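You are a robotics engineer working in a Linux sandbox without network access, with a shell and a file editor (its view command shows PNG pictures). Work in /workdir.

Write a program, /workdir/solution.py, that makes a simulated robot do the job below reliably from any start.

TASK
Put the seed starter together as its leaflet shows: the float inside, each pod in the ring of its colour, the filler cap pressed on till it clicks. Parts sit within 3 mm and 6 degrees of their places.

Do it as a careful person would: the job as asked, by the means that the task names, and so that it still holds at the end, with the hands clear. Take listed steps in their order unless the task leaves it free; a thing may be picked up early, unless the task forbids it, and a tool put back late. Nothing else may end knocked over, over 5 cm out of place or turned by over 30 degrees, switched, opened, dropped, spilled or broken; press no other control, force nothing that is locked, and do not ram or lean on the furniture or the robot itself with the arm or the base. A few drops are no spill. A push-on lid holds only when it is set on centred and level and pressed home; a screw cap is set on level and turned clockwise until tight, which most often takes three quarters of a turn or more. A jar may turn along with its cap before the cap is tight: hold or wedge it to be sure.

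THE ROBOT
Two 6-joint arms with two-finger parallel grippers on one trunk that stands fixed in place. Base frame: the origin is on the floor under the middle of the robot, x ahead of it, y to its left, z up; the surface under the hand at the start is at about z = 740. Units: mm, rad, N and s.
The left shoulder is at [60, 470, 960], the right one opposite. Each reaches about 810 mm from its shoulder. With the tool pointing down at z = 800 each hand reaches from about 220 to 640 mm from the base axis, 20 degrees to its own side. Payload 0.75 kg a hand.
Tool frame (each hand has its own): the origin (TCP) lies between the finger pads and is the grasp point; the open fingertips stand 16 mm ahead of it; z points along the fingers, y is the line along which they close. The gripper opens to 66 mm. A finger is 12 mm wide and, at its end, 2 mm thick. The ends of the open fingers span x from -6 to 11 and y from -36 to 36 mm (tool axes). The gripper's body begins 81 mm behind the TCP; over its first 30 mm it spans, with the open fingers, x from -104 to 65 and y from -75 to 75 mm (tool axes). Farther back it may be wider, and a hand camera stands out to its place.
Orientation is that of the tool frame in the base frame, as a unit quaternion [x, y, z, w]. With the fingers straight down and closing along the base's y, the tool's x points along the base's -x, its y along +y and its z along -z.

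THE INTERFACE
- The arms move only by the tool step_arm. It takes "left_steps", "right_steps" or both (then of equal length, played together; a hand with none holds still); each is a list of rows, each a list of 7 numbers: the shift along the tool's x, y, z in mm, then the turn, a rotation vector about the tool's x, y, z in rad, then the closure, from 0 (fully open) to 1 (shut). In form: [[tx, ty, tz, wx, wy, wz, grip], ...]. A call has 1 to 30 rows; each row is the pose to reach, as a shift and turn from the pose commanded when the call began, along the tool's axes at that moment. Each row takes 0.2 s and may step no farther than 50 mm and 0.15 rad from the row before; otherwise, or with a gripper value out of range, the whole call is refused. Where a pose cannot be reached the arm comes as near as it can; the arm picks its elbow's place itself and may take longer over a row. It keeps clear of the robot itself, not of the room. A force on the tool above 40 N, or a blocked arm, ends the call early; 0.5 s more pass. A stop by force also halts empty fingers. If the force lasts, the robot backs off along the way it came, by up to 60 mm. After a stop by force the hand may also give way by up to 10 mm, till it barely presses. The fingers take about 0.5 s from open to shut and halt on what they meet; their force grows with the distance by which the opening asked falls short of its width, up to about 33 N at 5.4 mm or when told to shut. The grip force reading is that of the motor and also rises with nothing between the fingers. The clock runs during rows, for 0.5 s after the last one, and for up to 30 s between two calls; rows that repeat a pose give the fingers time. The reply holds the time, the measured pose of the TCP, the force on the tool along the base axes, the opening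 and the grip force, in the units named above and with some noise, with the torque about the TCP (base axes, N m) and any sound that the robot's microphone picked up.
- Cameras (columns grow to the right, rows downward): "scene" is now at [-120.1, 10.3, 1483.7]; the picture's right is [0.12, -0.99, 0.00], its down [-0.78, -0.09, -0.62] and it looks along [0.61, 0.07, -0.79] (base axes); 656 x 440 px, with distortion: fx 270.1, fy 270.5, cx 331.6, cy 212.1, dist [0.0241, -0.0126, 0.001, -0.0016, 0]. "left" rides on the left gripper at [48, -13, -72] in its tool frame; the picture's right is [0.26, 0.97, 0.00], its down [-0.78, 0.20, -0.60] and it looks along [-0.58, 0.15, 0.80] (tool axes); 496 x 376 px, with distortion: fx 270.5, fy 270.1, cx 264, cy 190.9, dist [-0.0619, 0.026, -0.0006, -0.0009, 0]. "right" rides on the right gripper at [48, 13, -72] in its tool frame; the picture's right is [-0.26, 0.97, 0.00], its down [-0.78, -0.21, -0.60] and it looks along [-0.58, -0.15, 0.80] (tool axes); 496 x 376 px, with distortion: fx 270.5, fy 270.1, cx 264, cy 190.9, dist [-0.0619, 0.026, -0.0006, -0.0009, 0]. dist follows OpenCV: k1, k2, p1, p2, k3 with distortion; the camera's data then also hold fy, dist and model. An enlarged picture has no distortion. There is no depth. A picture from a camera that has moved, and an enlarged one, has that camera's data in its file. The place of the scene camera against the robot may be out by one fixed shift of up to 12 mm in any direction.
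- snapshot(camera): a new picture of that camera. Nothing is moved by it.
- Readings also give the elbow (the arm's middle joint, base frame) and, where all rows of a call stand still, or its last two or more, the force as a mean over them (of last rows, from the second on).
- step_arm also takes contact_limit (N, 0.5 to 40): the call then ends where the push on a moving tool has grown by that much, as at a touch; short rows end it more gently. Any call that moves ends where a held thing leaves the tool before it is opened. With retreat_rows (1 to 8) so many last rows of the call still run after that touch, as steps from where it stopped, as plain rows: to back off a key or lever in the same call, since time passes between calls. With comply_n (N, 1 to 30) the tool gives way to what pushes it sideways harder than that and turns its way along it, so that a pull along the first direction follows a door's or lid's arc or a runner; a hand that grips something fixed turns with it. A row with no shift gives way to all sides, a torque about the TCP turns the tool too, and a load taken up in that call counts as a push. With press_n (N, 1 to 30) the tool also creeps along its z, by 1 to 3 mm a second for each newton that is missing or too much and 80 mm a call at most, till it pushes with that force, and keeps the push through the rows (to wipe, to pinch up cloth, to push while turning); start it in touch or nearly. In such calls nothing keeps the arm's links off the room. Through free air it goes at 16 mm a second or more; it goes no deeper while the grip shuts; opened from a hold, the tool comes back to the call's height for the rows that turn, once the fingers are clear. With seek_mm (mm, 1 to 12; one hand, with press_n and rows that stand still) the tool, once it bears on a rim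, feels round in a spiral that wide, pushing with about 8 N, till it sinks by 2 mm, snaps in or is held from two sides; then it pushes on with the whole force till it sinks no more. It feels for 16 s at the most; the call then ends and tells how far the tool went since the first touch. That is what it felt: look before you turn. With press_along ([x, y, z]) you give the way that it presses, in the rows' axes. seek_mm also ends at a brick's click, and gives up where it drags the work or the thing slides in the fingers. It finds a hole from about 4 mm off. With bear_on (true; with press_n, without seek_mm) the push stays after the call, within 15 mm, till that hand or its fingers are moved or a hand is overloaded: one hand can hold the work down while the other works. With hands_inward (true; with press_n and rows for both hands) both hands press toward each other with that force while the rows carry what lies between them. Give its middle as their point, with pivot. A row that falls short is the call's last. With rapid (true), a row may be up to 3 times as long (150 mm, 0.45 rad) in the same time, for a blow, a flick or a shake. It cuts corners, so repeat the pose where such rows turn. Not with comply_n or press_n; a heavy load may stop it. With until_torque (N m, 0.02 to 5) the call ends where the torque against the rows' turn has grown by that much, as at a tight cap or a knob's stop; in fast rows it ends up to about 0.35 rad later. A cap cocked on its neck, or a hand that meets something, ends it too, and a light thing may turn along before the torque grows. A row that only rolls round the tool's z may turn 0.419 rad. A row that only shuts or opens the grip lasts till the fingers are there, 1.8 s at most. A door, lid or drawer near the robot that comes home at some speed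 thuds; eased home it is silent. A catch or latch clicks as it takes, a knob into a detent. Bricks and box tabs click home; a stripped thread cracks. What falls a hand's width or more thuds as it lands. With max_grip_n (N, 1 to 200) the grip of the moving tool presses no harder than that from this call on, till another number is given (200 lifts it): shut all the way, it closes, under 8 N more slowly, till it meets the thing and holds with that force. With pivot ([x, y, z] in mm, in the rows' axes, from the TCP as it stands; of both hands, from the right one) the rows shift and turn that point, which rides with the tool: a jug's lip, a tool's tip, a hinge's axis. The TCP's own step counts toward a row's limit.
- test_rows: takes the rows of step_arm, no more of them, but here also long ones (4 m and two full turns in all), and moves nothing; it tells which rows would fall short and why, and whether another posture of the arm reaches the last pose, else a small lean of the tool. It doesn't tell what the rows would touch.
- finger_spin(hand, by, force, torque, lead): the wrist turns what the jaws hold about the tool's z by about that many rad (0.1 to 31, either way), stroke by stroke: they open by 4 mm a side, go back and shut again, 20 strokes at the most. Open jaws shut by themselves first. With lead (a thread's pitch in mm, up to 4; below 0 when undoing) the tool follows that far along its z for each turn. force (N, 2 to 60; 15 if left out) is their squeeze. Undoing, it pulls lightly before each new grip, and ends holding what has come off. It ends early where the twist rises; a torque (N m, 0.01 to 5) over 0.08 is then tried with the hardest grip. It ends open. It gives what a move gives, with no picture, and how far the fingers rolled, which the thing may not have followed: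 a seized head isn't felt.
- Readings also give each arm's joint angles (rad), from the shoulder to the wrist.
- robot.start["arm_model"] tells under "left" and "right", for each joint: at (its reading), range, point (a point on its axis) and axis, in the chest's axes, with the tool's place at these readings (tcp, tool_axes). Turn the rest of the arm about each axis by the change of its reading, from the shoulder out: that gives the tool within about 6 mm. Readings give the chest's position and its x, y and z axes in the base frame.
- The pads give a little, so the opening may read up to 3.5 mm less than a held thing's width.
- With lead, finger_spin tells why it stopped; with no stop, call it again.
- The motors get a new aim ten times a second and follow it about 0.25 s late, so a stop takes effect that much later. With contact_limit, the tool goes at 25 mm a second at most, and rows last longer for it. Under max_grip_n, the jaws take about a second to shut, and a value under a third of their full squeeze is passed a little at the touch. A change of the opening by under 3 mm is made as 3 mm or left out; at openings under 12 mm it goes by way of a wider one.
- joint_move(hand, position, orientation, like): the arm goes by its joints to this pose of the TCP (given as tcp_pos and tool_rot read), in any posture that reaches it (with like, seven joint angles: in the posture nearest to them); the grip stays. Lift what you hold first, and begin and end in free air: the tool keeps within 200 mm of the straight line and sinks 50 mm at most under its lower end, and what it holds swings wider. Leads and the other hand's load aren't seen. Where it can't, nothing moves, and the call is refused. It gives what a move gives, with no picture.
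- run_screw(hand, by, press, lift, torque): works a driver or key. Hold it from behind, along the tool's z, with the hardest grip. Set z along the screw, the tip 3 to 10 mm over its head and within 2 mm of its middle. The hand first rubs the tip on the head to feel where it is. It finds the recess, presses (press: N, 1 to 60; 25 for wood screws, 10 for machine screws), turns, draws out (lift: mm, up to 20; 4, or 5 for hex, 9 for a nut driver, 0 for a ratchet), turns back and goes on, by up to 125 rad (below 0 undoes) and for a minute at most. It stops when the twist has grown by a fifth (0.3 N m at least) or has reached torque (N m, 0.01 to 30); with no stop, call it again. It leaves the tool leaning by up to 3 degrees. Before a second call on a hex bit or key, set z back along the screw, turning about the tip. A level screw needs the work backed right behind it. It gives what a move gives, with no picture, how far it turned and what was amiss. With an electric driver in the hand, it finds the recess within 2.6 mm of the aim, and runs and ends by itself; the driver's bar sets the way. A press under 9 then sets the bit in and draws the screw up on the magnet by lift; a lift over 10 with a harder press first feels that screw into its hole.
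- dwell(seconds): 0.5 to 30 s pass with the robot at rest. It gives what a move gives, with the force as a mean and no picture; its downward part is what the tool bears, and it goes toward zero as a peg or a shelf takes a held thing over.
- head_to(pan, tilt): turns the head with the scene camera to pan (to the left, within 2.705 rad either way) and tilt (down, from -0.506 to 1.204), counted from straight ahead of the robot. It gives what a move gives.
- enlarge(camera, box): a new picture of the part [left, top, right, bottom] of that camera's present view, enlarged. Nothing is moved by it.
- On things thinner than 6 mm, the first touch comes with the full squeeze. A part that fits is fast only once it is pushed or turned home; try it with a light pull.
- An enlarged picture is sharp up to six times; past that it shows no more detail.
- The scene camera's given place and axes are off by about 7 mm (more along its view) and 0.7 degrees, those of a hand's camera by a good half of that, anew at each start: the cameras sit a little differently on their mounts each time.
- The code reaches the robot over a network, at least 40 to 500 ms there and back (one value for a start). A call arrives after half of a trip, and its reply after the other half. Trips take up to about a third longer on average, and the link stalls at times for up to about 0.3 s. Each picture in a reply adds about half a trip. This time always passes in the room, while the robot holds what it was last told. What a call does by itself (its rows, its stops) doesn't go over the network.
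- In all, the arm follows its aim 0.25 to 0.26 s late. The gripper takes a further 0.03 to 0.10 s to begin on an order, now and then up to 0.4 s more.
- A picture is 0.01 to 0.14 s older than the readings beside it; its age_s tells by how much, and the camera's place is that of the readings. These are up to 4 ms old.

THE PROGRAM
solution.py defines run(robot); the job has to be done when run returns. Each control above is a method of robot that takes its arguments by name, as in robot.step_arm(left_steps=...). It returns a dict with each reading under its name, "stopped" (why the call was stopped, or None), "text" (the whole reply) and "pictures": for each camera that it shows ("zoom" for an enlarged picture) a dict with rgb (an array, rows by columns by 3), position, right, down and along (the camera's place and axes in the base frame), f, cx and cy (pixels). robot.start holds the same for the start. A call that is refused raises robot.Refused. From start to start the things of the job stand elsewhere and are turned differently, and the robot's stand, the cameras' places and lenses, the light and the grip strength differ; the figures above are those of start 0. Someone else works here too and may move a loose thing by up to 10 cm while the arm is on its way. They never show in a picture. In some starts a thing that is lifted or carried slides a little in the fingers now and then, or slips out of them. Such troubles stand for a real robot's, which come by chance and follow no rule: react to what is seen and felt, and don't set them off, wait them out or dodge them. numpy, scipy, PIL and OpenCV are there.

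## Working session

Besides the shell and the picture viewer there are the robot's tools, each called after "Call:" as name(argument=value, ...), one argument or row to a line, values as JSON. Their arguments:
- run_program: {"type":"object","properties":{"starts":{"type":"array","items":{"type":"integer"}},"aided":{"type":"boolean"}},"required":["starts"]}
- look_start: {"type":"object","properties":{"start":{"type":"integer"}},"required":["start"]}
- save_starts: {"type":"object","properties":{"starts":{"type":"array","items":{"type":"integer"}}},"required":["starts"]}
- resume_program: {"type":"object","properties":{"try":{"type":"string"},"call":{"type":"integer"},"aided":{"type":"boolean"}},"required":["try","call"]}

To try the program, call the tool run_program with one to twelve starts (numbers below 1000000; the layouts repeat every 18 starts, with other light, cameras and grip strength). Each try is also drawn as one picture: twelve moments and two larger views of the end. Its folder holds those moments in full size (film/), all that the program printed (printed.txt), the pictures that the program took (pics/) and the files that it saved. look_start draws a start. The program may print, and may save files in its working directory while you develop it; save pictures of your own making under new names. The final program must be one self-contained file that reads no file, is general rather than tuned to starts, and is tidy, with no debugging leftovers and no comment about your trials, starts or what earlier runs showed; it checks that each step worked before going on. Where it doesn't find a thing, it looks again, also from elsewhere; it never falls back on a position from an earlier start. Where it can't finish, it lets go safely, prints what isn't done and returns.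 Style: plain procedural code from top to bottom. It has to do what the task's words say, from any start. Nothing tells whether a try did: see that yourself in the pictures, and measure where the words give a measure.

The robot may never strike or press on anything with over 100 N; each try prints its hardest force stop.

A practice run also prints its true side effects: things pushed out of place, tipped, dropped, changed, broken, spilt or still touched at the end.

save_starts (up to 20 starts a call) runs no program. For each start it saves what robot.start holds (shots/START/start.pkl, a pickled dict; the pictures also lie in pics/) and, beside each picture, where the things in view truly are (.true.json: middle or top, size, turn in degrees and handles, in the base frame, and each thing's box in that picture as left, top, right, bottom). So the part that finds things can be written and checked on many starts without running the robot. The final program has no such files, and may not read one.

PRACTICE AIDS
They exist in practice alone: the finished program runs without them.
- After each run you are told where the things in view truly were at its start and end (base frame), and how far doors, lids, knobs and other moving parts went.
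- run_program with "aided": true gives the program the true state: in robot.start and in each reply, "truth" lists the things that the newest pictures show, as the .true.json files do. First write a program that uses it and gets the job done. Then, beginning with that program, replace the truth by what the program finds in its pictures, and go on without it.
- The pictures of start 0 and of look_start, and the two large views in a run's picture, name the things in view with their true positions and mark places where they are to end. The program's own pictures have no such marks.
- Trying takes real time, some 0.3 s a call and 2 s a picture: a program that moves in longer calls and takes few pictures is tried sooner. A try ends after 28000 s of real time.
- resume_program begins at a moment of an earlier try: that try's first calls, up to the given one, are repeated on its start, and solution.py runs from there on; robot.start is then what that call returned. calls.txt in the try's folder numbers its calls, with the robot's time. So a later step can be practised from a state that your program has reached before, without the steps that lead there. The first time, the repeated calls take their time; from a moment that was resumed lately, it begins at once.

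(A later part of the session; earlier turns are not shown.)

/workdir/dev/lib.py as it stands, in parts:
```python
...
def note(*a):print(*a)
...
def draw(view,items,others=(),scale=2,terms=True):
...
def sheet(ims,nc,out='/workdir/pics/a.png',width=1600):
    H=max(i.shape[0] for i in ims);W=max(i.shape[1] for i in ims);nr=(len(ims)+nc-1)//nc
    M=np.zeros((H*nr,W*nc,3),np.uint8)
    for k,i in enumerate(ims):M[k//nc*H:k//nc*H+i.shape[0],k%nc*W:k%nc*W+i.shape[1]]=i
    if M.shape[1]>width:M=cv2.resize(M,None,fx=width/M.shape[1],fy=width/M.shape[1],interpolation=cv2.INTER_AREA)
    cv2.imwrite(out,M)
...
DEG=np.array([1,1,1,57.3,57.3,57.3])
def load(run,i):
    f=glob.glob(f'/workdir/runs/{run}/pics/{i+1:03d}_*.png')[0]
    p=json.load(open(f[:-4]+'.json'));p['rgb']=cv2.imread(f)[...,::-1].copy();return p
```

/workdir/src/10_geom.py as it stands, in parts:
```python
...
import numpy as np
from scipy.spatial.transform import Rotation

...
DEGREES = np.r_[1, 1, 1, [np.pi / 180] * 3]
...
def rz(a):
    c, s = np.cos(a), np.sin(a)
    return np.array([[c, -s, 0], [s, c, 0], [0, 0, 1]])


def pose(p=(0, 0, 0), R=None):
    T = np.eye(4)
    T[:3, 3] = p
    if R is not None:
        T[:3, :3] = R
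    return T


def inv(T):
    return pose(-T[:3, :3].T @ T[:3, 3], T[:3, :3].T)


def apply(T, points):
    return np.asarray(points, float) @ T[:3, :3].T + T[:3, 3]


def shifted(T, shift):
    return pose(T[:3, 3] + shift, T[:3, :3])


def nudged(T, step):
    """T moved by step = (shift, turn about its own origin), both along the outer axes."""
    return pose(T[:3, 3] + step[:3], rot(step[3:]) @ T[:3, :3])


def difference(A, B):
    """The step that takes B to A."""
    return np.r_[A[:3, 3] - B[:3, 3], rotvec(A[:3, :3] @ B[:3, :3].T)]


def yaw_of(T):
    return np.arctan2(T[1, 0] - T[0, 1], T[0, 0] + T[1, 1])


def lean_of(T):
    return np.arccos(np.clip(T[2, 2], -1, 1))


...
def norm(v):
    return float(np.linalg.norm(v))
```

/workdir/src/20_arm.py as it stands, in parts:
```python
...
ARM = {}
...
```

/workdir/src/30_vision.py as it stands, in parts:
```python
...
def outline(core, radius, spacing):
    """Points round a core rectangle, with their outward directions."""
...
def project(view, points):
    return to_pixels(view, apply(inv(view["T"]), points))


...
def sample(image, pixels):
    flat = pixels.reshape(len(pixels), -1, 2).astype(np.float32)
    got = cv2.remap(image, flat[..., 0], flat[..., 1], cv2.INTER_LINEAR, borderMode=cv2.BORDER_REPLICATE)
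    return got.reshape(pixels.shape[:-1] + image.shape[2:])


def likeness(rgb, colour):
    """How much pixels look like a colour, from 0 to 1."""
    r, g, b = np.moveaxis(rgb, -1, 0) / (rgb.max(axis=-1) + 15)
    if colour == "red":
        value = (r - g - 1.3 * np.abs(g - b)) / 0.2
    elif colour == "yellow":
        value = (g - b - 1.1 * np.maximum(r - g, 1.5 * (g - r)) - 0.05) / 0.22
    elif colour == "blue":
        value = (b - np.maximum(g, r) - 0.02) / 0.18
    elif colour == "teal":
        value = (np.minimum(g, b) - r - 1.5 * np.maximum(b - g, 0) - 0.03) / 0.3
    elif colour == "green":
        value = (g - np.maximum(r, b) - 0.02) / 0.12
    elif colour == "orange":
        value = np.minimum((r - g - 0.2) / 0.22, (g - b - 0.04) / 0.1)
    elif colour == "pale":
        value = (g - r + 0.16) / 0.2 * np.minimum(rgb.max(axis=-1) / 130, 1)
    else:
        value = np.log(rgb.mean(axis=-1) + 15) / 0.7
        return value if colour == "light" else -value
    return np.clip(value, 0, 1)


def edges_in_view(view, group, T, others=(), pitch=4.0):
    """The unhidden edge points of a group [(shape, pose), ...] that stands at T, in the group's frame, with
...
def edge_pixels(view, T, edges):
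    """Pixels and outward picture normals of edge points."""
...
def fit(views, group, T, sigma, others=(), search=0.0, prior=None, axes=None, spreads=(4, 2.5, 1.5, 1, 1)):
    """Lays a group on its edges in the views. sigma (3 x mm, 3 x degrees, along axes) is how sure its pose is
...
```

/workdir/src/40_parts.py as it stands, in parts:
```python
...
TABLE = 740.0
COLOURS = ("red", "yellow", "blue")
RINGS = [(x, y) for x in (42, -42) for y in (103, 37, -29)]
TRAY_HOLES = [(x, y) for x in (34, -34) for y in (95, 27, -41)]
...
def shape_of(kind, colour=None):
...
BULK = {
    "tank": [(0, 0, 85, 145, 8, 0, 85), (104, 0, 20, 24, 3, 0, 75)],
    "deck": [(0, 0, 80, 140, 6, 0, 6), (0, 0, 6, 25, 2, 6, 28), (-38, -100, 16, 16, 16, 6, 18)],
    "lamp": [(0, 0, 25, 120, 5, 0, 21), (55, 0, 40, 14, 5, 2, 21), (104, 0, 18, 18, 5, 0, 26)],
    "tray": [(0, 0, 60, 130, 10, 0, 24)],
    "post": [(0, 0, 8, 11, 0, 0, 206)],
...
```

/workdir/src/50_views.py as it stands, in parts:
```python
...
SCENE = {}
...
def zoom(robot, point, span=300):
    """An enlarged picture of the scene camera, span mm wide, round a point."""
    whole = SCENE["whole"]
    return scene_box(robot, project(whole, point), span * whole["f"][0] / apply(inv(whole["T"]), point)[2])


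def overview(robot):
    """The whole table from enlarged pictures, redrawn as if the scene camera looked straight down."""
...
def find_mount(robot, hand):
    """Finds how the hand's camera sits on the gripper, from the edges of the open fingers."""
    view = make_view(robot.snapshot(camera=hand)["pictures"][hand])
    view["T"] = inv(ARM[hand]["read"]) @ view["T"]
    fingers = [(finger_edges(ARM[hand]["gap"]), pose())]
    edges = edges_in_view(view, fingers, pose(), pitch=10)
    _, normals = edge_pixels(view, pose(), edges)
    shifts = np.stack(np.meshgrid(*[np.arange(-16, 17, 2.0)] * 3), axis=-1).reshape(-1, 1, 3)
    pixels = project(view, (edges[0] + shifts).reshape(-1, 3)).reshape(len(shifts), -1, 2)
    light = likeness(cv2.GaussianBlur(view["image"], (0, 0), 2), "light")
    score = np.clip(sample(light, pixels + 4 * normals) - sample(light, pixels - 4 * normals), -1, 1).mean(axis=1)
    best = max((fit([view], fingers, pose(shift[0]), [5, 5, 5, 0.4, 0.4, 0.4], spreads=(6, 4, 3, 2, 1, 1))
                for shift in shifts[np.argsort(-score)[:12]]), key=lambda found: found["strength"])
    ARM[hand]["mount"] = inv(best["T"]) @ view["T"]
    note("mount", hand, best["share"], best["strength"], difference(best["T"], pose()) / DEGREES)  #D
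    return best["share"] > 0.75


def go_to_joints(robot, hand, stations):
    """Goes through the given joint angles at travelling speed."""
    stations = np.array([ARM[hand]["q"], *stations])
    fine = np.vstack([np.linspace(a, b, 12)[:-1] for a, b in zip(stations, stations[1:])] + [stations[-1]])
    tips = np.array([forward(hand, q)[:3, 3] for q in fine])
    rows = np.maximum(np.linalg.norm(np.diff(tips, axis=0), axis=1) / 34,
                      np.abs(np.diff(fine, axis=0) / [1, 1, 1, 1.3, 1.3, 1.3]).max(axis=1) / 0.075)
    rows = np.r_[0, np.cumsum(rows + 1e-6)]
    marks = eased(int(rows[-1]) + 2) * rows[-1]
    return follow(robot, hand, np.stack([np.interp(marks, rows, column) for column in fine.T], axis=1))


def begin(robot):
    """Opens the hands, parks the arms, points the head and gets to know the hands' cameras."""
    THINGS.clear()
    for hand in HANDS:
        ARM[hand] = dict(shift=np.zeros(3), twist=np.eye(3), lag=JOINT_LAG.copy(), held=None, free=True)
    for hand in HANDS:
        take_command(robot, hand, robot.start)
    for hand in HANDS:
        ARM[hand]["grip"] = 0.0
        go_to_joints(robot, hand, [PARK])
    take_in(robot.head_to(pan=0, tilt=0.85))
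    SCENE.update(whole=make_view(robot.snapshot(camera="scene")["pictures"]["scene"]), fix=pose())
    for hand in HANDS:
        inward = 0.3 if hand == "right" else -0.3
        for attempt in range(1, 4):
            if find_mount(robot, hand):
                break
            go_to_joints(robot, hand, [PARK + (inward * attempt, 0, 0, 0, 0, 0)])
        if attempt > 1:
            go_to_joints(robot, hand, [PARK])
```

View /workdir/pics/a.png

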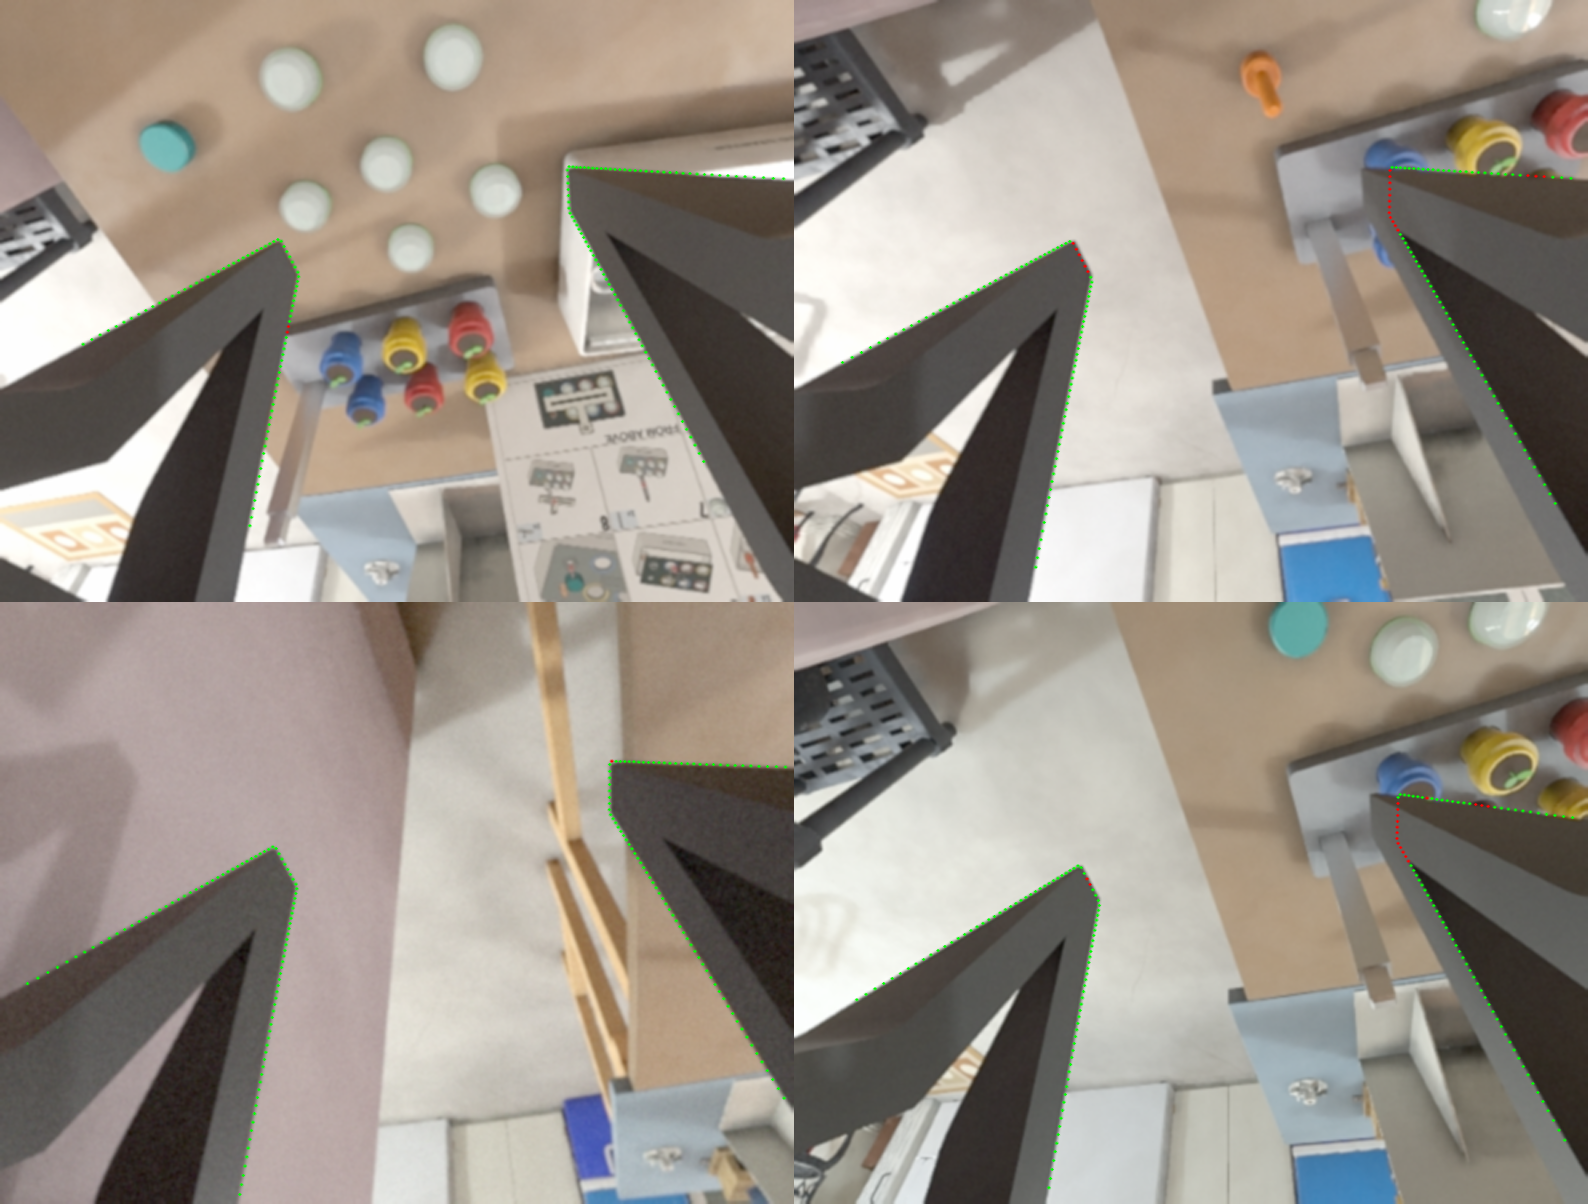

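```bash
cd /workdir; python3 - <<'E'
s=open('/workdir/src/50_views.py').read()
a=s.index('    light = likeness(cv2');b=s.index('def go_to_joints')
s=s[:a]+'''    light = np.clip(cv2.GaussianBlur(view["image"].max(axis=-1), (0, 0), 1.5), 30, 130) / 100
    score = (sample(light, pixels + 4 * normals) - sample(light, pixels - 4 * normals)).mean(axis=1)
    best = max((fit([view], fingers, pose(shift[0]), [5, 5, 5, 0.4, 0.4, 0.4], spreads=(6, 4, 3, 2, 1, 1))
                for shift in shifts[np.argsort(-score)[:8]]), key=lambda found: found["share"])
    ARM[hand]["mount"] = inv(best["T"]) @ view["T"]
    note("mount", hand, best["share"], best["strength"], difference(best["T"], pose()) / DEGREES)  #D
    return best["share"] > 0.9


'''+s[b:]
s=s.replace("    THINGS.clear()\n","")
open('/workdir/src/50_views.py','w').write(s)
s=open('/workdir/src/30_vision.py').read()
s=s.replace('''        value = (g - r + 0.16) / 0.2 * np.minimum(rgb.max(axis=-1) / 130, 1)
''','''        return np.minimum(g - r, 0.05) / 0.3 + np.log(rgb[..., 1] + 15) / 1.5
''').replace('"""How much pixels look like a colour, from 0 to 1."""','"""How much pixels look like a colour; a clear edge is a step of about 1."""')
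s=s.replace('''    elif colour == "green":
        value = (g - np.maximum(r, b) - 0.02) / 0.12
''','')
open('/workdir/src/30_vision.py','w').write(s)
s=open('/workdir/dev/lib.py').read()
s=s[:s.index('def load(run,i)')]+'''def load_log(run):
    st,L=pickle.load(open(f'/workdir/runs/{run}/log.pkl','rb'))
    F=[f for f in sorted(glob.glob(f'/workdir/runs/{run}/pics/*.png'),key=lambda f:int(f.split('/')[-1].split('_')[0]))]
    n=sum(len(x[2]['pictures']) for x in L);F=F[len(F)-n:]
    for x in L:
        for p in x[2]['pictures'].values():p['file']=F.pop(0)
    return st,L
def with_rgb(r):
    return dict(r,pictures={c:dict(p,rgb=cv2.imread(p['file'])[...,::-1].copy()) for c,p in r['pictures'].items()})
class Done(BaseException):pass
class Replay:
    class Refused(Exception):pass
    def __init__(s,run,stop=None):s.start,s.L=load_log(run);s.i=0;s.stop=stop
    def __getattr__(s,name):
        def call(**k):
            if s.i>=len(s.L) or s.i==s.stop:raise Done()
            n,a,r=s.L[s.i]
            if n!=name or a.get('camera')!=k.get('camera'):print('replay diverged at',s.i,n,name);raise Done()
            s.i+=1;return with_rgb(r)
        return call
'''
open('/workdir/dev/lib.py','w').write(s)
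E
cat > src/60_world.py <<'E'

# ---------------------------------------------------------------- where the things are

THINGS = []
KIT = [("tank", None), ("deck", None), ("lamp", None), ("tray", None), ("post", None), ("float", None), ("cap", None),
       *[("pod", colour) for colour in COLOURS * 2], *[("dome", None)] * 6]
ROUND = ("float", "cap", "pod", "dome")
SEEN = dict(tank=0.5, deck=0.55, lamp=0.55, tray=0.45, post=0.5, float=0.55, cap=0.55, pod=0.5, dome=0.55)
STANDING = [10, 10, 0.7, 0.4, 0.4, 4]
LOOSE = [8, 8, 8, 10, 10, 10]
WIDE = (8, 5, 3, 2, 1.5, 1, 1)


def one(kind):
    return next(thing for thing in THINGS if thing["kind"] == kind)


def name_of(thing):
    return f"{thing['colour']} pod" if thing["kind"] == "pod" else thing["kind"]


def known(*but):
    return [thing for thing in THINGS if thing["T"] is not None and not any(thing is other for other in but)]


def shapes(things, frame=np.eye(4)):
    return [(thing["shape"], inv(frame) @ thing["T"]) for thing in things]


def assembly():
    return [one("tank")] + [thing for thing in known() if thing["on"]]


def places(thing):
    """The free places of a part in the seed starter: (the thing that takes it, its pose there)."""
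    kind, tank, deck, post = thing["kind"], one("tank"), one("deck"), one("post")
    spots = []
    if kind in ("float", "deck", "post"):
        spots = [(tank, {"float": (40, -100, 4), "deck": (0, 0, 75), "post": (104, 0, 5)}[kind])]
    elif kind == "cap" and deck["on"]:
        spots = [(deck, (-38, -100, 6.5))]
    elif kind == "pod" and deck["on"]:
        spots = [(deck, (x, y, -40)) for (x, y), colour in zip(RINGS, deck["colour"]) if colour == thing["colour"]]
    elif kind == "dome":
        spots = [(pod, (0, 0, 59)) for pod in known() if pod["kind"] == "pod" and pod["on"]]
    elif kind == "lamp" and post["on"]:
        spots = [(post, (-104, 0, 182))]
    spots = [(base, base["T"] @ pose(spot)) for base, spot in spots]
    taken = [other["T"][:3, 3] for other in known(thing) if other["kind"] == kind and other["on"]]
    return [(base, T) for base, T in spots if all(norm(T[:3, 3] - p) > 20 for p in taken)]


def misfit(thing, T, place):
    """How far a part at T is from a place: sideways and upward in mm, and its turn in degrees."""
    step = difference(inv(place) @ T, pose())
    turn = lean_of(inv(place) @ T) if thing["kind"] in ROUND else norm(step[3:])
    return norm(step[:2]), step[2], np.degrees(turn)


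def distance(points, things):
    """The least distance of points from the rough bodies of things."""
    least = np.inf
    for thing in things:
        x, y, z = apply(inv(thing["T"]), points).T
        for cx, cy, hx, hy, r, low, high in BULK[thing["kind"]]:
            dx, dy = np.abs(x - cx) - hx + r, np.abs(y - cy) - hy + r
            side = np.hypot(np.maximum(dx, 0), np.maximum(dy, 0)) + np.minimum(np.maximum(dx, dy), 0) - r
            up = np.maximum(low - z, z - high)
            least = min(least, np.where((side > 0) & (up > 0), np.hypot(side, up), np.maximum(side, up)).min())
    return least


def skin(kind):
    """Points all over the rough body of a kind of thing."""
    points = []
    for x, y, hx, hy, r, low, high in BULK[kind]:
        base, way = outline(np.array([hx - r, hy - r], float), r, 12)
        for z in np.linspace(low, high, int((high - low) / 15) + 2):
            points.append(np.c_[base + way * r + (x, y), np.full(len(way), z)])
        grid = np.mgrid[-1:1:(hx // 10 + 1) * 1j, -1:1:(hy // 10 + 1) * 1j].reshape(2, -1).T
        points.append(np.c_[grid * (hx - r, hy - r) + (x, y), np.full(len(grid), low)])
    return np.vstack(points)


def edge_maps(view, colour):
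    """Two maps at a third of the size that tell the direction of edges of a colour."""
    if colour not in view.setdefault("maps", {}):
        small = cv2.resize(view["image"], None, fx=1 / 3, fy=1 / 3, interpolation=cv2.INTER_AREA)
        value = np.log(small + 15) / 0.4 if colour == "any" else likeness(small, colour)[..., None]
        gy, gx = np.gradient(np.atleast_3d(cv2.GaussianBlur(value.astype(np.float32), (0, 0), 0.9)), axis=(0, 1))
        size = np.sqrt(np.mean(gx * gx + gy * gy, axis=-1)) + 0.05
        if colour == "any":
            view["maps"][colour] = [np.mean(m, axis=-1) / size ** 2 for m in (gx * gx - gy * gy, 2 * gx * gy)]
        else:
            view["maps"][colour] = [-g[..., 0] / size for g in (gx, gy)]
    return view["maps"][colour]


def likely_poses(view, shape, attitudes, cell, area=((200, 760), (-520, 560))):
    """Searches an overview for a shape in the given attitudes (poses over the origin). Best first."""
    found = []
    blank = dict(view, cover=None)
    counts = [max(1, round((high - low) / cell)) for low, high in area]
    half = np.array([(high - low) / count / 2 for (low, high), count in zip(area, counts)])
    for index in np.ndindex(*counts):
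        middle = np.array(area)[:, 0] + (2 * np.array(index) + 1) * half
        for attitude in attitudes:
            T = shifted(attitude, (*middle, 0))
            edges = edges_in_view(blank, [(shape, pose())], T)
            if len(edges[0]) < 12:
                continue
            pixels, normals = edge_pixels(view, T, edges)
            level = apply(T, edges[0])[:, 2].mean()
            scale = view["f"][0] / (view["T"][2, 3] - level) / 3
            reach = (half[::-1] * scale).astype(int) + 2
            spots = np.round((pixels - 1) / 3).astype(int)
            low, high = spots.min(axis=0), spots.max(axis=0) + 1
            score = 0
            for colour in set(edges[3]):
                pick = edges[3] == colour
                nx, ny = normals[pick].T
                weights = (nx * nx - ny * ny, 2 * nx * ny) if colour == "any" else (nx, ny)
                for image, weight in zip(edge_maps(view, colour), weights):
                    stamp = np.zeros((high - low)[::-1], np.float32)
                    np.add.at(stamp, tuple((spots[pick] - low).T[::-1]), weight / len(spots))
                    patch = cv2.getRectSubPix(image, tuple(map(int, high - low + 2 * reach)),
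                                              tuple(map(float, (low + high - 1) / 2)))
                    score = score + cv2.matchTemplate(patch, stamp, cv2.TM_CCORR)
            for row, column in np.argwhere((score >= cv2.dilate(score, np.ones((9, 9)))) & (score > 0.15)):
                found.append((score[row, column], shifted(T, np.r_[reach[::-1] - (row, column), 0] / scale)))
    return [T for _, T in sorted(found, key=lambda pair: -pair[0])]


def fit_thing(views, thing, T, sigma, search=0.0, **options):
    found = fit(views, [(thing["shape"], pose())], T, sigma, shapes(known(thing)), search, **options)
    found["good"] = found["share"] > SEEN[thing["kind"]] and found["count"] > 10
    return found


def claim(view, thing, guesses, sigma, search, tries=4):
    """Fits a thing at the first few guesses that are not taken yet, and adopts the best fit if it is good."""
    rivals = [other["T"] for other in known(thing) if other["kind"] == thing["kind"]]
    results, tried = [], []
    for T in guesses:
        if len(tried) < tries and all(norm(T[:3, 3] - other[:3, 3]) > 30 for other in rivals) \
                and all(norm(difference(T, other) / DEGREES) > 9 for other in tried):
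            tried.append(T)
            results.append(fit_thing([view], thing, T, sigma, search, spreads=WIDE))
    results = [found for found in results if found["good"]]
    if results:
        best = max(results, key=lambda found: found["strength"] * found["count"] ** 0.5)
        thing["T"] = best["T"]
        note("found", name_of(thing), best["T"][:3, 3], np.degrees(yaw_of(best["T"])), best["share"], best["count"], best["strength"])  #D
    return bool(results)


def read_rings(view):
    """Reads the colours of the deck's rings."""
    deck = one("deck")
    turn = np.linspace(0, 2 * np.pi, 40)
    circles = np.array([np.c_[x + 24 * np.cos(turn), y + 24 * np.sin(turn), np.full(40, 6)] for x, y in RINGS])
    rgb = sample(view["image"], project(view, apply(deck["T"], circles.reshape(-1, 3))).reshape(6, 40, 2))
    votes = np.array([likeness(rgb, colour).mean(axis=1) for colour in COLOURS * 2])
    deck["colour"] = [COLOURS[k % 3] for k in linear_sum_assignment(-votes.T)[1]]
    deck["shape"] = shape_of("deck", deck["colour"])
    note("rings", deck["colour"])  #D


def level_scene(robot, things):
    """Corrects the scene camera's given pose, so that things which stand on the table come out level on it."""
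    eye = SCENE["whole"]["T"][:3, 3]
    sure, pull = np.diag(1 / (np.array([7, 7, 8, 0.7, 0.7, 0.7]) * DEGREES) ** 2), np.zeros(6)
    for thing in things:
        view = zoom(robot, thing["T"][:3, 3] + (0, 0, 30), 380)
        found = fit_thing([view], thing, thing["T"], [9, 9, 9, 1, 1, 2], 6, spreads=WIDE)
        if found["good"]:
            thing["T"] = found["T"]
            effect = np.eye(6)
            effect[:3, 3:] = np.cross(np.eye(3), found["T"][:3, 3] - eye).T
            level = pose((*found["T"][:2, 3], TABLE), rz(yaw_of(found["T"])))
            weight = effect[2:5].T @ np.linalg.inv(np.linalg.inv(found["sure"])[2:5, 2:5])
            sure += weight @ effect[2:5]
            pull += weight @ difference(level, found["T"])[2:5]
    step = np.linalg.solve(sure, pull)
    SCENE["fix"] = nudged(pose(eye), step) @ pose(-eye)
    SCENE["whole"]["T"] = SCENE["fix"] @ SCENE["whole"]["T"]
    for thing in known():
        thing["T"] = SCENE["fix"] @ thing["T"]
    note("level", step / DEGREES)  #D


def upright(kind, z=TABLE, widest=48):
    return [pose((0, 0, z), rz(a)) for a in np.radians([0] if kind in ROUND else np.arange(-widest, widest + 1, 3))]


def seek(view, thing):
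    """Looks for a thing where it belongs, then in the tray, then anywhere on the table."""
    kind, tray = thing["kind"], one("tray")
    for base, place in places(thing) if one("tank")["T"] is not None else []:
        if claim(view, thing, [place], [1.5, 1.5, 1, 1, 1, 1], 0):
            thing["on"] = base
            return True
    if kind in ("pod", "post") and tray["T"] is not None:
        holes = [(x, y, 7) for x, y in TRAY_HOLES] if kind == "pod" else [(19.5, -105, 4)]
        if claim(view, thing, [tray["T"] @ pose(hole) for hole in holes], [3, 3, 1, 1, 1, 1], 4, 6):
            return True
    for widest in (48, 180)[:1 if kind in ROUND else 2] if kind != "post" else []:
        guesses = likely_poses(view, thing["shape"], upright(kind, widest=widest), 240 if kind in ROUND else 1200)
        if claim(view, thing, guesses, STANDING if SCENE["level"] else [10, 10, 10, 1, 1, 4], 5):
            return True
    return False


def first_survey(robot):
    """Finds the tank and the deck, levels the scene camera by them, and then finds the rest."""
    THINGS[:] = [dict(kind=kind, colour=colour, shape=shape_of(kind, colour), T=None, on=None) for kind, colour in KIT]
    SCENE["level"] = False
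    view = overview(robot)
    standing = [thing for thing in (one("tank"), one("deck")) if seek(view, thing) and not thing["on"]]
    eye = view["T"]
    level_scene(robot, standing)
    SCENE["level"] = True
    view["T"] = SCENE["fix"] @ eye
    if one("deck")["T"] is not None:
        read_rings(view)
    for thing in THINGS:
        if thing["T"] is None:
            seek(view, thing)
    return view

E
sed -i 's/^from scipy.spatial.transform import Rotation/from scipy.optimize import linear_sum_assignment\nfrom scipy.spatial.transform import Rotation/' src/10_geom.py
sed -i 's/KIT = \[("tank", None), ("deck", None), ("lamp", None), ("tray", None), ("post", None), /KIT = [("tank", None), ("deck", None), ("tray", None), ("post", None), ("lamp", None), /' src/60_world.py
cat > /tmp/t.py <<'E'
exec(open('/workdir/dev/lib.py').read())
import time
ims=[]
for run in sys.argv[1:]:
    r=Replay(run);print('==',run);t=time.time()
    begin(r)
    v=overview(r);print(time.time()-t);t=time.time()
    overview0=overview;overview=lambda r:v;zoom0=zoom;zoom=lambda *a:v
    v=first_survey(r);overview=overview0;print(time.time()-t,[name_of(x) for x in THINGS if x['T'] is None])
    ims.append(draw(v,shapes(known()),scale=1))
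sheet(ims,2,width=2000)
E
sed -i 's/return best\["share"\] > 0.9/return best["share"] > 0.88/' src/50_views.py; python3 /tmp/t.py 009_start8 009_start14
```

```text
== 009_start8
mount left 0.9800233244895935 0.8095879554748535 [-0.44 -5.82 -3.33  0.07 -0.14  0.11]
mount right 0.9015179872512817 0.7160624861717224 [ 0.58  2.13  1.46 -0.14 -0.38 -0.12]
1.1328685283660889
found tank [547.71  48.5  743.41] -4.691738131693258 0.8044122457504272 431 0.5630477666854858
found deck [427.95 383.58 744.67] 3.474564814963457 0.9961165189743042 513 0.7216840982437134
level [ 0.    0.   -1.33 -0.17  0.19  0.  ]
rings ['red', 'blue', 'yellow', 'yellow', 'red', 'blue']
found tray [571.05  25.03 739.99] -4.7271253951899 0.7027806639671326 41 0.543610155582428
found lamp [622.91 394.33 739.62] 11.892240704034378 0.9535933136940002 226 0.7532181143760681
found float [ 513.72 -429.92  739.86] 0.0072613368969127725 1.0 47 0.6777903437614441
found cap [ 367.   -423.18  740.  ] 0.015753045997418978 0.8582714200019836 27 0.5783083438873291
found yellow pod [ 601.62 -272.28  740.21] -0.001144057864437537 0.733847439289093 49 0.5473568439483643
found blue pod [ 606.35 -340.85  740.12] -0.01256917276681054 0.7230769395828247 47 0.48634445667266846
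found yellow pod [ 665.69 -199.1   740.17] -0.005863529702381566 0.6851180791854858 44 0.49378737807273865
found blue pod [ 674.94 -336.05  740.12] 0.10409637752669906 0.6512805223464966 35 0.47881680727005005
found dome [ 357.52 -172.8   739.87] -0.0009576176469048174 1.0 40 0.678068220615387
found dome [ 470.56 -155.6   739.8 ] 0.002112037517289568 0.9750000238418579 39 0.67889803647995
found dome [ 510.45 -243.36  739.84] 0.0001836775786731269 1.0 39 0.6676309704780579
found dome [ 343.64 -298.5   739.82] -0.0005520309719834004 0.9743589758872986 38 0.6212448477745056
found dome [ 425.87 -243.89  739.81] -0.0006012836060254488 0.9512194991111755 39 0.6111641526222229
found dome [ 446.72 -327.03  739.81] -0.0009540843697221834 0.9230769276618958 36 0.5954865217208862
5.0271148681640625 ['post', 'red pod', 'red pod']
== 009_start14
mount left 1.0 0.8455486297607422 [-1.48 -0.04  2.21  0.   -0.12  0.06]
mount right 0.9488155245780945 0.7213758826255798 [-1.96  2.87  0.62  0.13 -0.22 -0.25]
1.035538911819458
found tank [563.45  35.38 726.98] -2.9355978155387357 0.790708601474762 416 0.538641631603241
found deck [469.29 345.64 730.14] 4.914417100499521 0.9897462725639343 498 0.6875120997428894
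level [ 0.    0.   15.26 -0.41  0.18  0.  ]
rings ['red', 'blue', 'yellow', 'yellow', 'red', 'blue']
found tray [587.92   6.41 740.02] -2.9675209821386233 0.8792031407356262 71 0.6182781457901001
found lamp [605.97 361.72 739.64] 0.35834012501379375 0.9059481024742126 217 0.7053516507148743
found float [ 552.3  -376.32  739.9 ] 0.009797284383890353 0.978723406791687 46 0.6783193349838257
found cap [ 520.44 -469.3   740.05] 0.011799100065045552 0.9629629850387573 26 0.6434600353240967
found red pod [ 627.63 -187.22  740.07] 0.043334204481558565 0.5795596837997437 37 0.3818410038948059
found yellow pod [ 627.43 -255.72  740.15] 0.09074583210258763 0.7546486258506775 50 0.5588257312774658
found blue pod [ 627.2  -324.26  740.03] -0.04974393091676407 0.6271190047264099 37 0.42106881737709045
found red pod [ 697.15 -256.08  740.04] 0.08089856248872088 0.5601847767829895 29 0.336812287569046
found yellow pod [ 696.56 -187.37  740.13] 0.0036797149991134913 0.7418391704559326 37 0.5064675807952881
found blue pod [ 696.19 -324.69  740.06] 0.009332915212352154 0.6681224703788757 35 0.46952852606773376
found dome [ 423.36 -127.46  739.84] 0.0022211261718347976 0.9743589758872986 38 0.6741321086883545
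found dome [ 493.2  -164.56  739.79] -0.001738785712240527 0.9473684430122375 36 0.6742215156555176
found dome [ 448.13 -342.07  739.83] -0.0015542782556180721 0.9487179517745972 37 0.5988152027130127
found dome [ 374.21 -215.    739.86] -0.00045693610518136857 0.9189189076423645 34 0.604320228099823
found dome [ 520.48 -264.47  739.8 ] -0.0016742454656074627 0.9459459185600281 35 0.5947181582450867
found dome [ 346.21 -317.03  739.8 ] -0.0022807490144928885 0.925000011920929 37 0.5738300085067749
5.0167341232299805 ['post']
```

```bash
cd /workdir; ls; ls src dev runs; wc -l src/*.py dev/*.py; cat src/10_geom.py src/20_arm.py
```

```text
dev
pics
runs
shots
solution.py
src
start0
dev:
base.py
base2.py
build.sh
e1.py
e2.py
e3.py
e4.py
e5.py
hooks.py
kin.py
lib.py
mont.py
util.py

runs:
002_start0
003_start0
004_start0
005_start0
006_start0
007_start0
008_start0
008_start6
009_start1
009_start11
009_start14
009_start3
009_start8

src:
10_geom.py
20_arm.py
30_vision.py
40_parts.py
50_views.py
60_world.py
   78 src/10_geom.py
  156 src/20_arm.py
  317 src/30_vision.py
   90 src/40_parts.py
  125 src/50_views.py
  230 src/60_world.py
   56 dev/base.py
   23 dev/base2.py
   21 dev/e1.py
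   40 dev/e2.py
   22 dev/e3.py
   40 dev/e4.py
    6 dev/e5.py
   41 dev/hooks.py
   23 dev/kin.py
   82 dev/lib.py
   11 dev/mont.py
   33 dev/util.py
 1394 total
import cv2
import numpy as np
from scipy.optimize import linear_sum_assignment
from scipy.spatial.transform import Rotation

# ---------------------------------------------------------------- poses (4 x 4 matrices, mm)

DEGREES = np.r_[1, 1, 1, [np.pi / 180] * 3]


def rot(vector):
    return Rotation.from_rotvec(vector).as_matrix()


def rotvec(R):
    return Rotation.from_matrix(R).as_rotvec()


def rx(a):
    c, s = np.cos(a), np.sin(a)
    return np.array([[1, 0, 0], [0, c, -s], [0, s, c]])


def ry(a):
    c, s = np.cos(a), np.sin(a)
    return np.array([[c, 0, s], [0, 1, 0], [-s, 0, c]])


def rz(a):
    c, s = np.cos(a), np.sin(a)
    return np.array([[c, -s, 0], [s, c, 0], [0, 0, 1]])


def pose(p=(0, 0, 0), R=None):
    T = np.eye(4)
    T[:3, 3] = p
    if R is not None:
        T[:3, :3] = R
    return T


def inv(T):
    return pose(-T[:3, :3].T @ T[:3, 3], T[:3, :3].T)


def apply(T, points):
    return np.asarray(points, float) @ T[:3, :3].T + T[:3, 3]


def shifted(T, shift):
    return pose(T[:3, 3] + shift, T[:3, :3])


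def nudged(T, step):
    """T moved by step = (shift, turn about its own origin), both along the outer axes."""
    return pose(T[:3, 3] + step[:3], rot(step[3:]) @ T[:3, :3])


def difference(A, B):
    """The step that takes B to A."""
    return np.r_[A[:3, 3] - B[:3, 3], rotvec(A[:3, :3] @ B[:3, :3].T)]


def yaw_of(T):
    return np.arctan2(T[1, 0] - T[0, 1], T[0, 0] + T[1, 1])


def lean_of(T):
    return np.arccos(np.clip(T[2, 2], -1, 1))


def unit(v):
    return v / (np.linalg.norm(v, axis=-1, keepdims=True) + 1e-12)


def norm(v):
    return float(np.linalg.norm(v))


# ---------------------------------------------------------------- the arms

HANDS = ("left", "right")
SHOULDER = {"left": np.array([60.0, 470, 960]), "right": np.array([60.0, -470, 960])}
UPPER_ARM, FOREARM, HAND = np.array([59.55, 0, 300]), 300.0, 199.7
WRIST_TO_TOOL = np.array([[0, 0, 1.0], [0, 1, 0], [-1, 0, 0]])
JOINT_LAG = np.array([[-2, 4, 2, -2, -5, -2], [3, 27, 18, 2, 6, 2]]) * 1e-3  # reading less command: rising, falling
JOINT_JUMP = np.array([2.5, 3, 3.5, 3, 3.5, 3]) * 1e-3  # how far a sticking joint lands from its aim
ARM = {}


def forward(hand, q):
    upper = rz(q[0]) @ ry(q[1])
    fore = upper @ ry(q[2] - np.pi / 2)
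    wrist = fore @ rx(q[3]) @ ry(q[4]) @ rx(q[5])
    return pose(SHOULDER[hand] + upper @ UPPER_ARM + fore[:, 0] * FOREARM + wrist[:, 0] * HAND, wrist @ WRIST_TO_TOOL)


def backward(hand, T):
    """The joint angles for a tool pose as it would be read, and the wrist's distance from the shoulder."""
    wrist = T[:3, 3] - T[:3, 2] * HAND - SHOULDER[hand]
    upper, stretch = norm(UPPER_ARM), norm(wrist)
    d = np.clip(stretch, 100, upper + FOREARM - 1)
    waist, rise = np.arctan2(wrist[1], wrist[0]), np.arctan2(wrist[2], np.hypot(wrist[0], wrist[1]))
    shoulder = np.arctan2(UPPER_ARM[2], UPPER_ARM[0]) - rise \
        - np.arccos((upper ** 2 + d * d - FOREARM ** 2) / (2 * upper * d))
    pitch = np.arccos((FOREARM ** 2 + d * d - upper ** 2) / (2 * FOREARM * d)) - rise
    M = (rz(waist) @ ry(pitch)).T @ T[:3, :3] @ WRIST_TO_TOOL.T
    return np.array([waist, shoulder, pitch + np.pi / 2 - shoulder, np.arctan2(M[1, 0], -M[2, 0]),
                     np.arccos(np.clip(M[0, 0], -1, 1)), np.arctan2(M[0, 1], M[0, 2])]), stretch


def true_pose(hand, read):
    return pose(read[:3, 3] + ARM[hand]["shift"], read[:3, :3] @ ARM[hand]["twist"])


def tool(hand):
    """Where the tool truly is, by its reading and the error that the cameras last showed."""
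    return true_pose(hand, ARM[hand]["read"])


def joints(hand, T):
    return backward(hand, pose(T[:3, 3] - ARM[hand]["shift"], T[:3, :3] @ ARM[hand]["twist"].T))


def strain(hand, T):
    """How awkward a true tool pose is for the arm; from 1 on it is not used."""
    q, stretch = joints(hand, T)
    return max((stretch - 500) / 94, (0.6 - q[4]) / 0.42, (q[4] - 1.6) / 0.45, (0.25 - q[1]) / 0.23,
               (q[2] - 2.3) / 0.6, (abs(q[3]) - 0.4) / 1.0, (abs(q[5]) - 1.5) / 1.3, (abs(q[0]) - 1.3) / 0.4, 0)


def take_in(reply):
    for hand in HANDS:
        arm = ARM[hand]
        q = np.array(reply[hand + "_joint angles"])[[0, 1, 3, 4, 5, 6]]
        arm["q"] = q * ([-1, 1, 1, -1, 1, -1] if hand == "left" else 1)
        arm["read"] = pose(reply[hand + "_tcp_pos"], forward(hand, arm["q"])[:3, :3])
        arm["gap"] = reply[hand + "_finger_gap"]
        arm["force"] = np.array(reply[hand + "_contact_force"])
    return reply


def take_command(robot, hand, reply):
    """Makes the commanded pose known: it becomes the one that the reply reads."""
    take_in(reply)
    ARM[hand]["command"] = ARM[hand]["read"]
    ARM[hand]["grip"] = float(np.clip(1 - ARM[hand]["gap"] / 66, 0, 1))
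    return take_in(robot.joint_move(hand=hand, position=reply[hand + "_tcp_pos"],
                                    orientation=reply[hand + "_tool_rot"], like=reply[hand + "_joint angles"]))


def play(robot, hand, commands, **options):
    """Sends commanded poses as rows. Gives the reason of a stop, or None."""
    arm = ARM[hand]
    poses = [arm["command"]]
    for T in commands:
        start, step = poses[-1], difference(T, poses[-1])
        count = int(max(norm(step[:3]) / 48, norm(step[3:]) / 0.14)) + 1
        poses += [nudged(start, step * (k + 1) / count) for k in range(count)]
    arm["heard"] = ""
    for first in range(1, len(poses), 30):
        chunk = [inv(arm["command"]) @ T for T in poses[first:first + 30]]
        rows = [[*map(float, T[:3, 3]), *map(float, rotvec(T[:3, :3])), arm["grip"]] for T in chunk]
        reply = take_in(robot.step_arm(**{hand + "_steps": rows}, **options))
        arm["heard"] += reply["text"]
        arm["command"] = arm["read"] if reply["stopped"] else poses[first:first + 30][-1]
        if reply["stopped"]:
            return reply["stopped"]
    return None


def follow(robot, hand, path, **options):
    """Goes through joint angles, commanding each joint ahead by what its friction will hold it back."""
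    arm = ARM[hand]
    last, lag = arm["q"], arm["q"] - backward(hand, arm["command"])[0]
    lag = np.clip(lag, arm["lag"][0] - 0.01, arm["lag"][1] + 0.01)
    commands, run = [], np.zeros(6)
    for q in path:
        move = q - last
        lag += np.clip(np.where(move > 0, *arm["lag"]) - lag, -6 * np.abs(move), 6 * np.abs(move))
        run = np.where(run * move >= 0, run, 0) + move
        commands.append(forward(hand, q - lag))
        last = q
    stopped = play(robot, hand, commands, **options)
    if not stopped and arm["free"]:
        miss = np.clip(arm["q"] - last, -0.01, 0.01)
        arm["lag"] += 0.25 * miss * np.array([run > 0.015, run < -0.015])
    return stopped


def eased(count):
    s = np.arange(1, count + 1) / count
    return 0.35 * s + 0.65 * s * s * (3 - 2 * s)


def glide(robot, hand, goal, pace=20.0, **options):
    """Takes the tool straight to a true pose, by about pace mm a row."""
    start = tool(hand)
    step = difference(goal, start)
    count = int(max(norm(step[:3]), 300 * norm(step[3:])) / pace) + 2
    return follow(robot, hand, [joints(hand, nudged(start, step * s))[0] for s in eased(count)], **options)


def settle(robot, hand, goal, tip, leeway, tries=8):
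    """Brings the point tip of the tool to within leeway (3 x mm, 3 x degrees) of its place in the goal pose.
    The joints move in small jumps, so each try moves only those of them that promise the best result."""
    arm = ARM[hand]
    scale = np.array(leeway, float) * DEGREES
    for attempt in range(tries + 1):
        miss = difference(goal @ pose(tip), tool(hand) @ pose(tip)) / scale
        if max(norm(miss[:2]), *np.abs(miss[2:])) < 1 or attempt == tries:
            return attempt < tries
        here = forward(hand, arm["q"]) @ pose(tip)
        effect = np.stack([difference(forward(hand, arm["q"] + 1e-4 * e) @ pose(tip), here) / 1e-4 / scale
                           for e in np.eye(6)], axis=1)
        options = []
        for subset in range(1, 64):
            used = (subset >> np.arange(6)) & 1
            A = effect * used
            move = np.linalg.solve(A.T @ A + np.eye(6) * 100, A.T @ miss)
            options.append((np.sum((miss - A @ move) ** 2) + np.sum((A * JOINT_JUMP) ** 2), subset, move))
        move = min(options)[2]
        command = backward(hand, arm["command"])[0]
        slack = (arm["q"] - command - np.where(move > 0, *arm["lag"])) * np.sign(move)
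        command += move + np.sign(move) * np.maximum(slack, 0) * (np.abs(move) > 5e-4)
        if play(robot, hand, [forward(hand, command)]):
            return False


def set_jaws(robot, hand, gap, force=200):
    """Opens the jaws to gap, or with gap 0 shuts them with that force."""
    ARM[hand]["grip"] = float(np.clip(1 - gap / 66, 0, 1))
    return play(robot, hand, [ARM[hand]["command"]] * (1 if gap else 3), max_grip_n=force)
```

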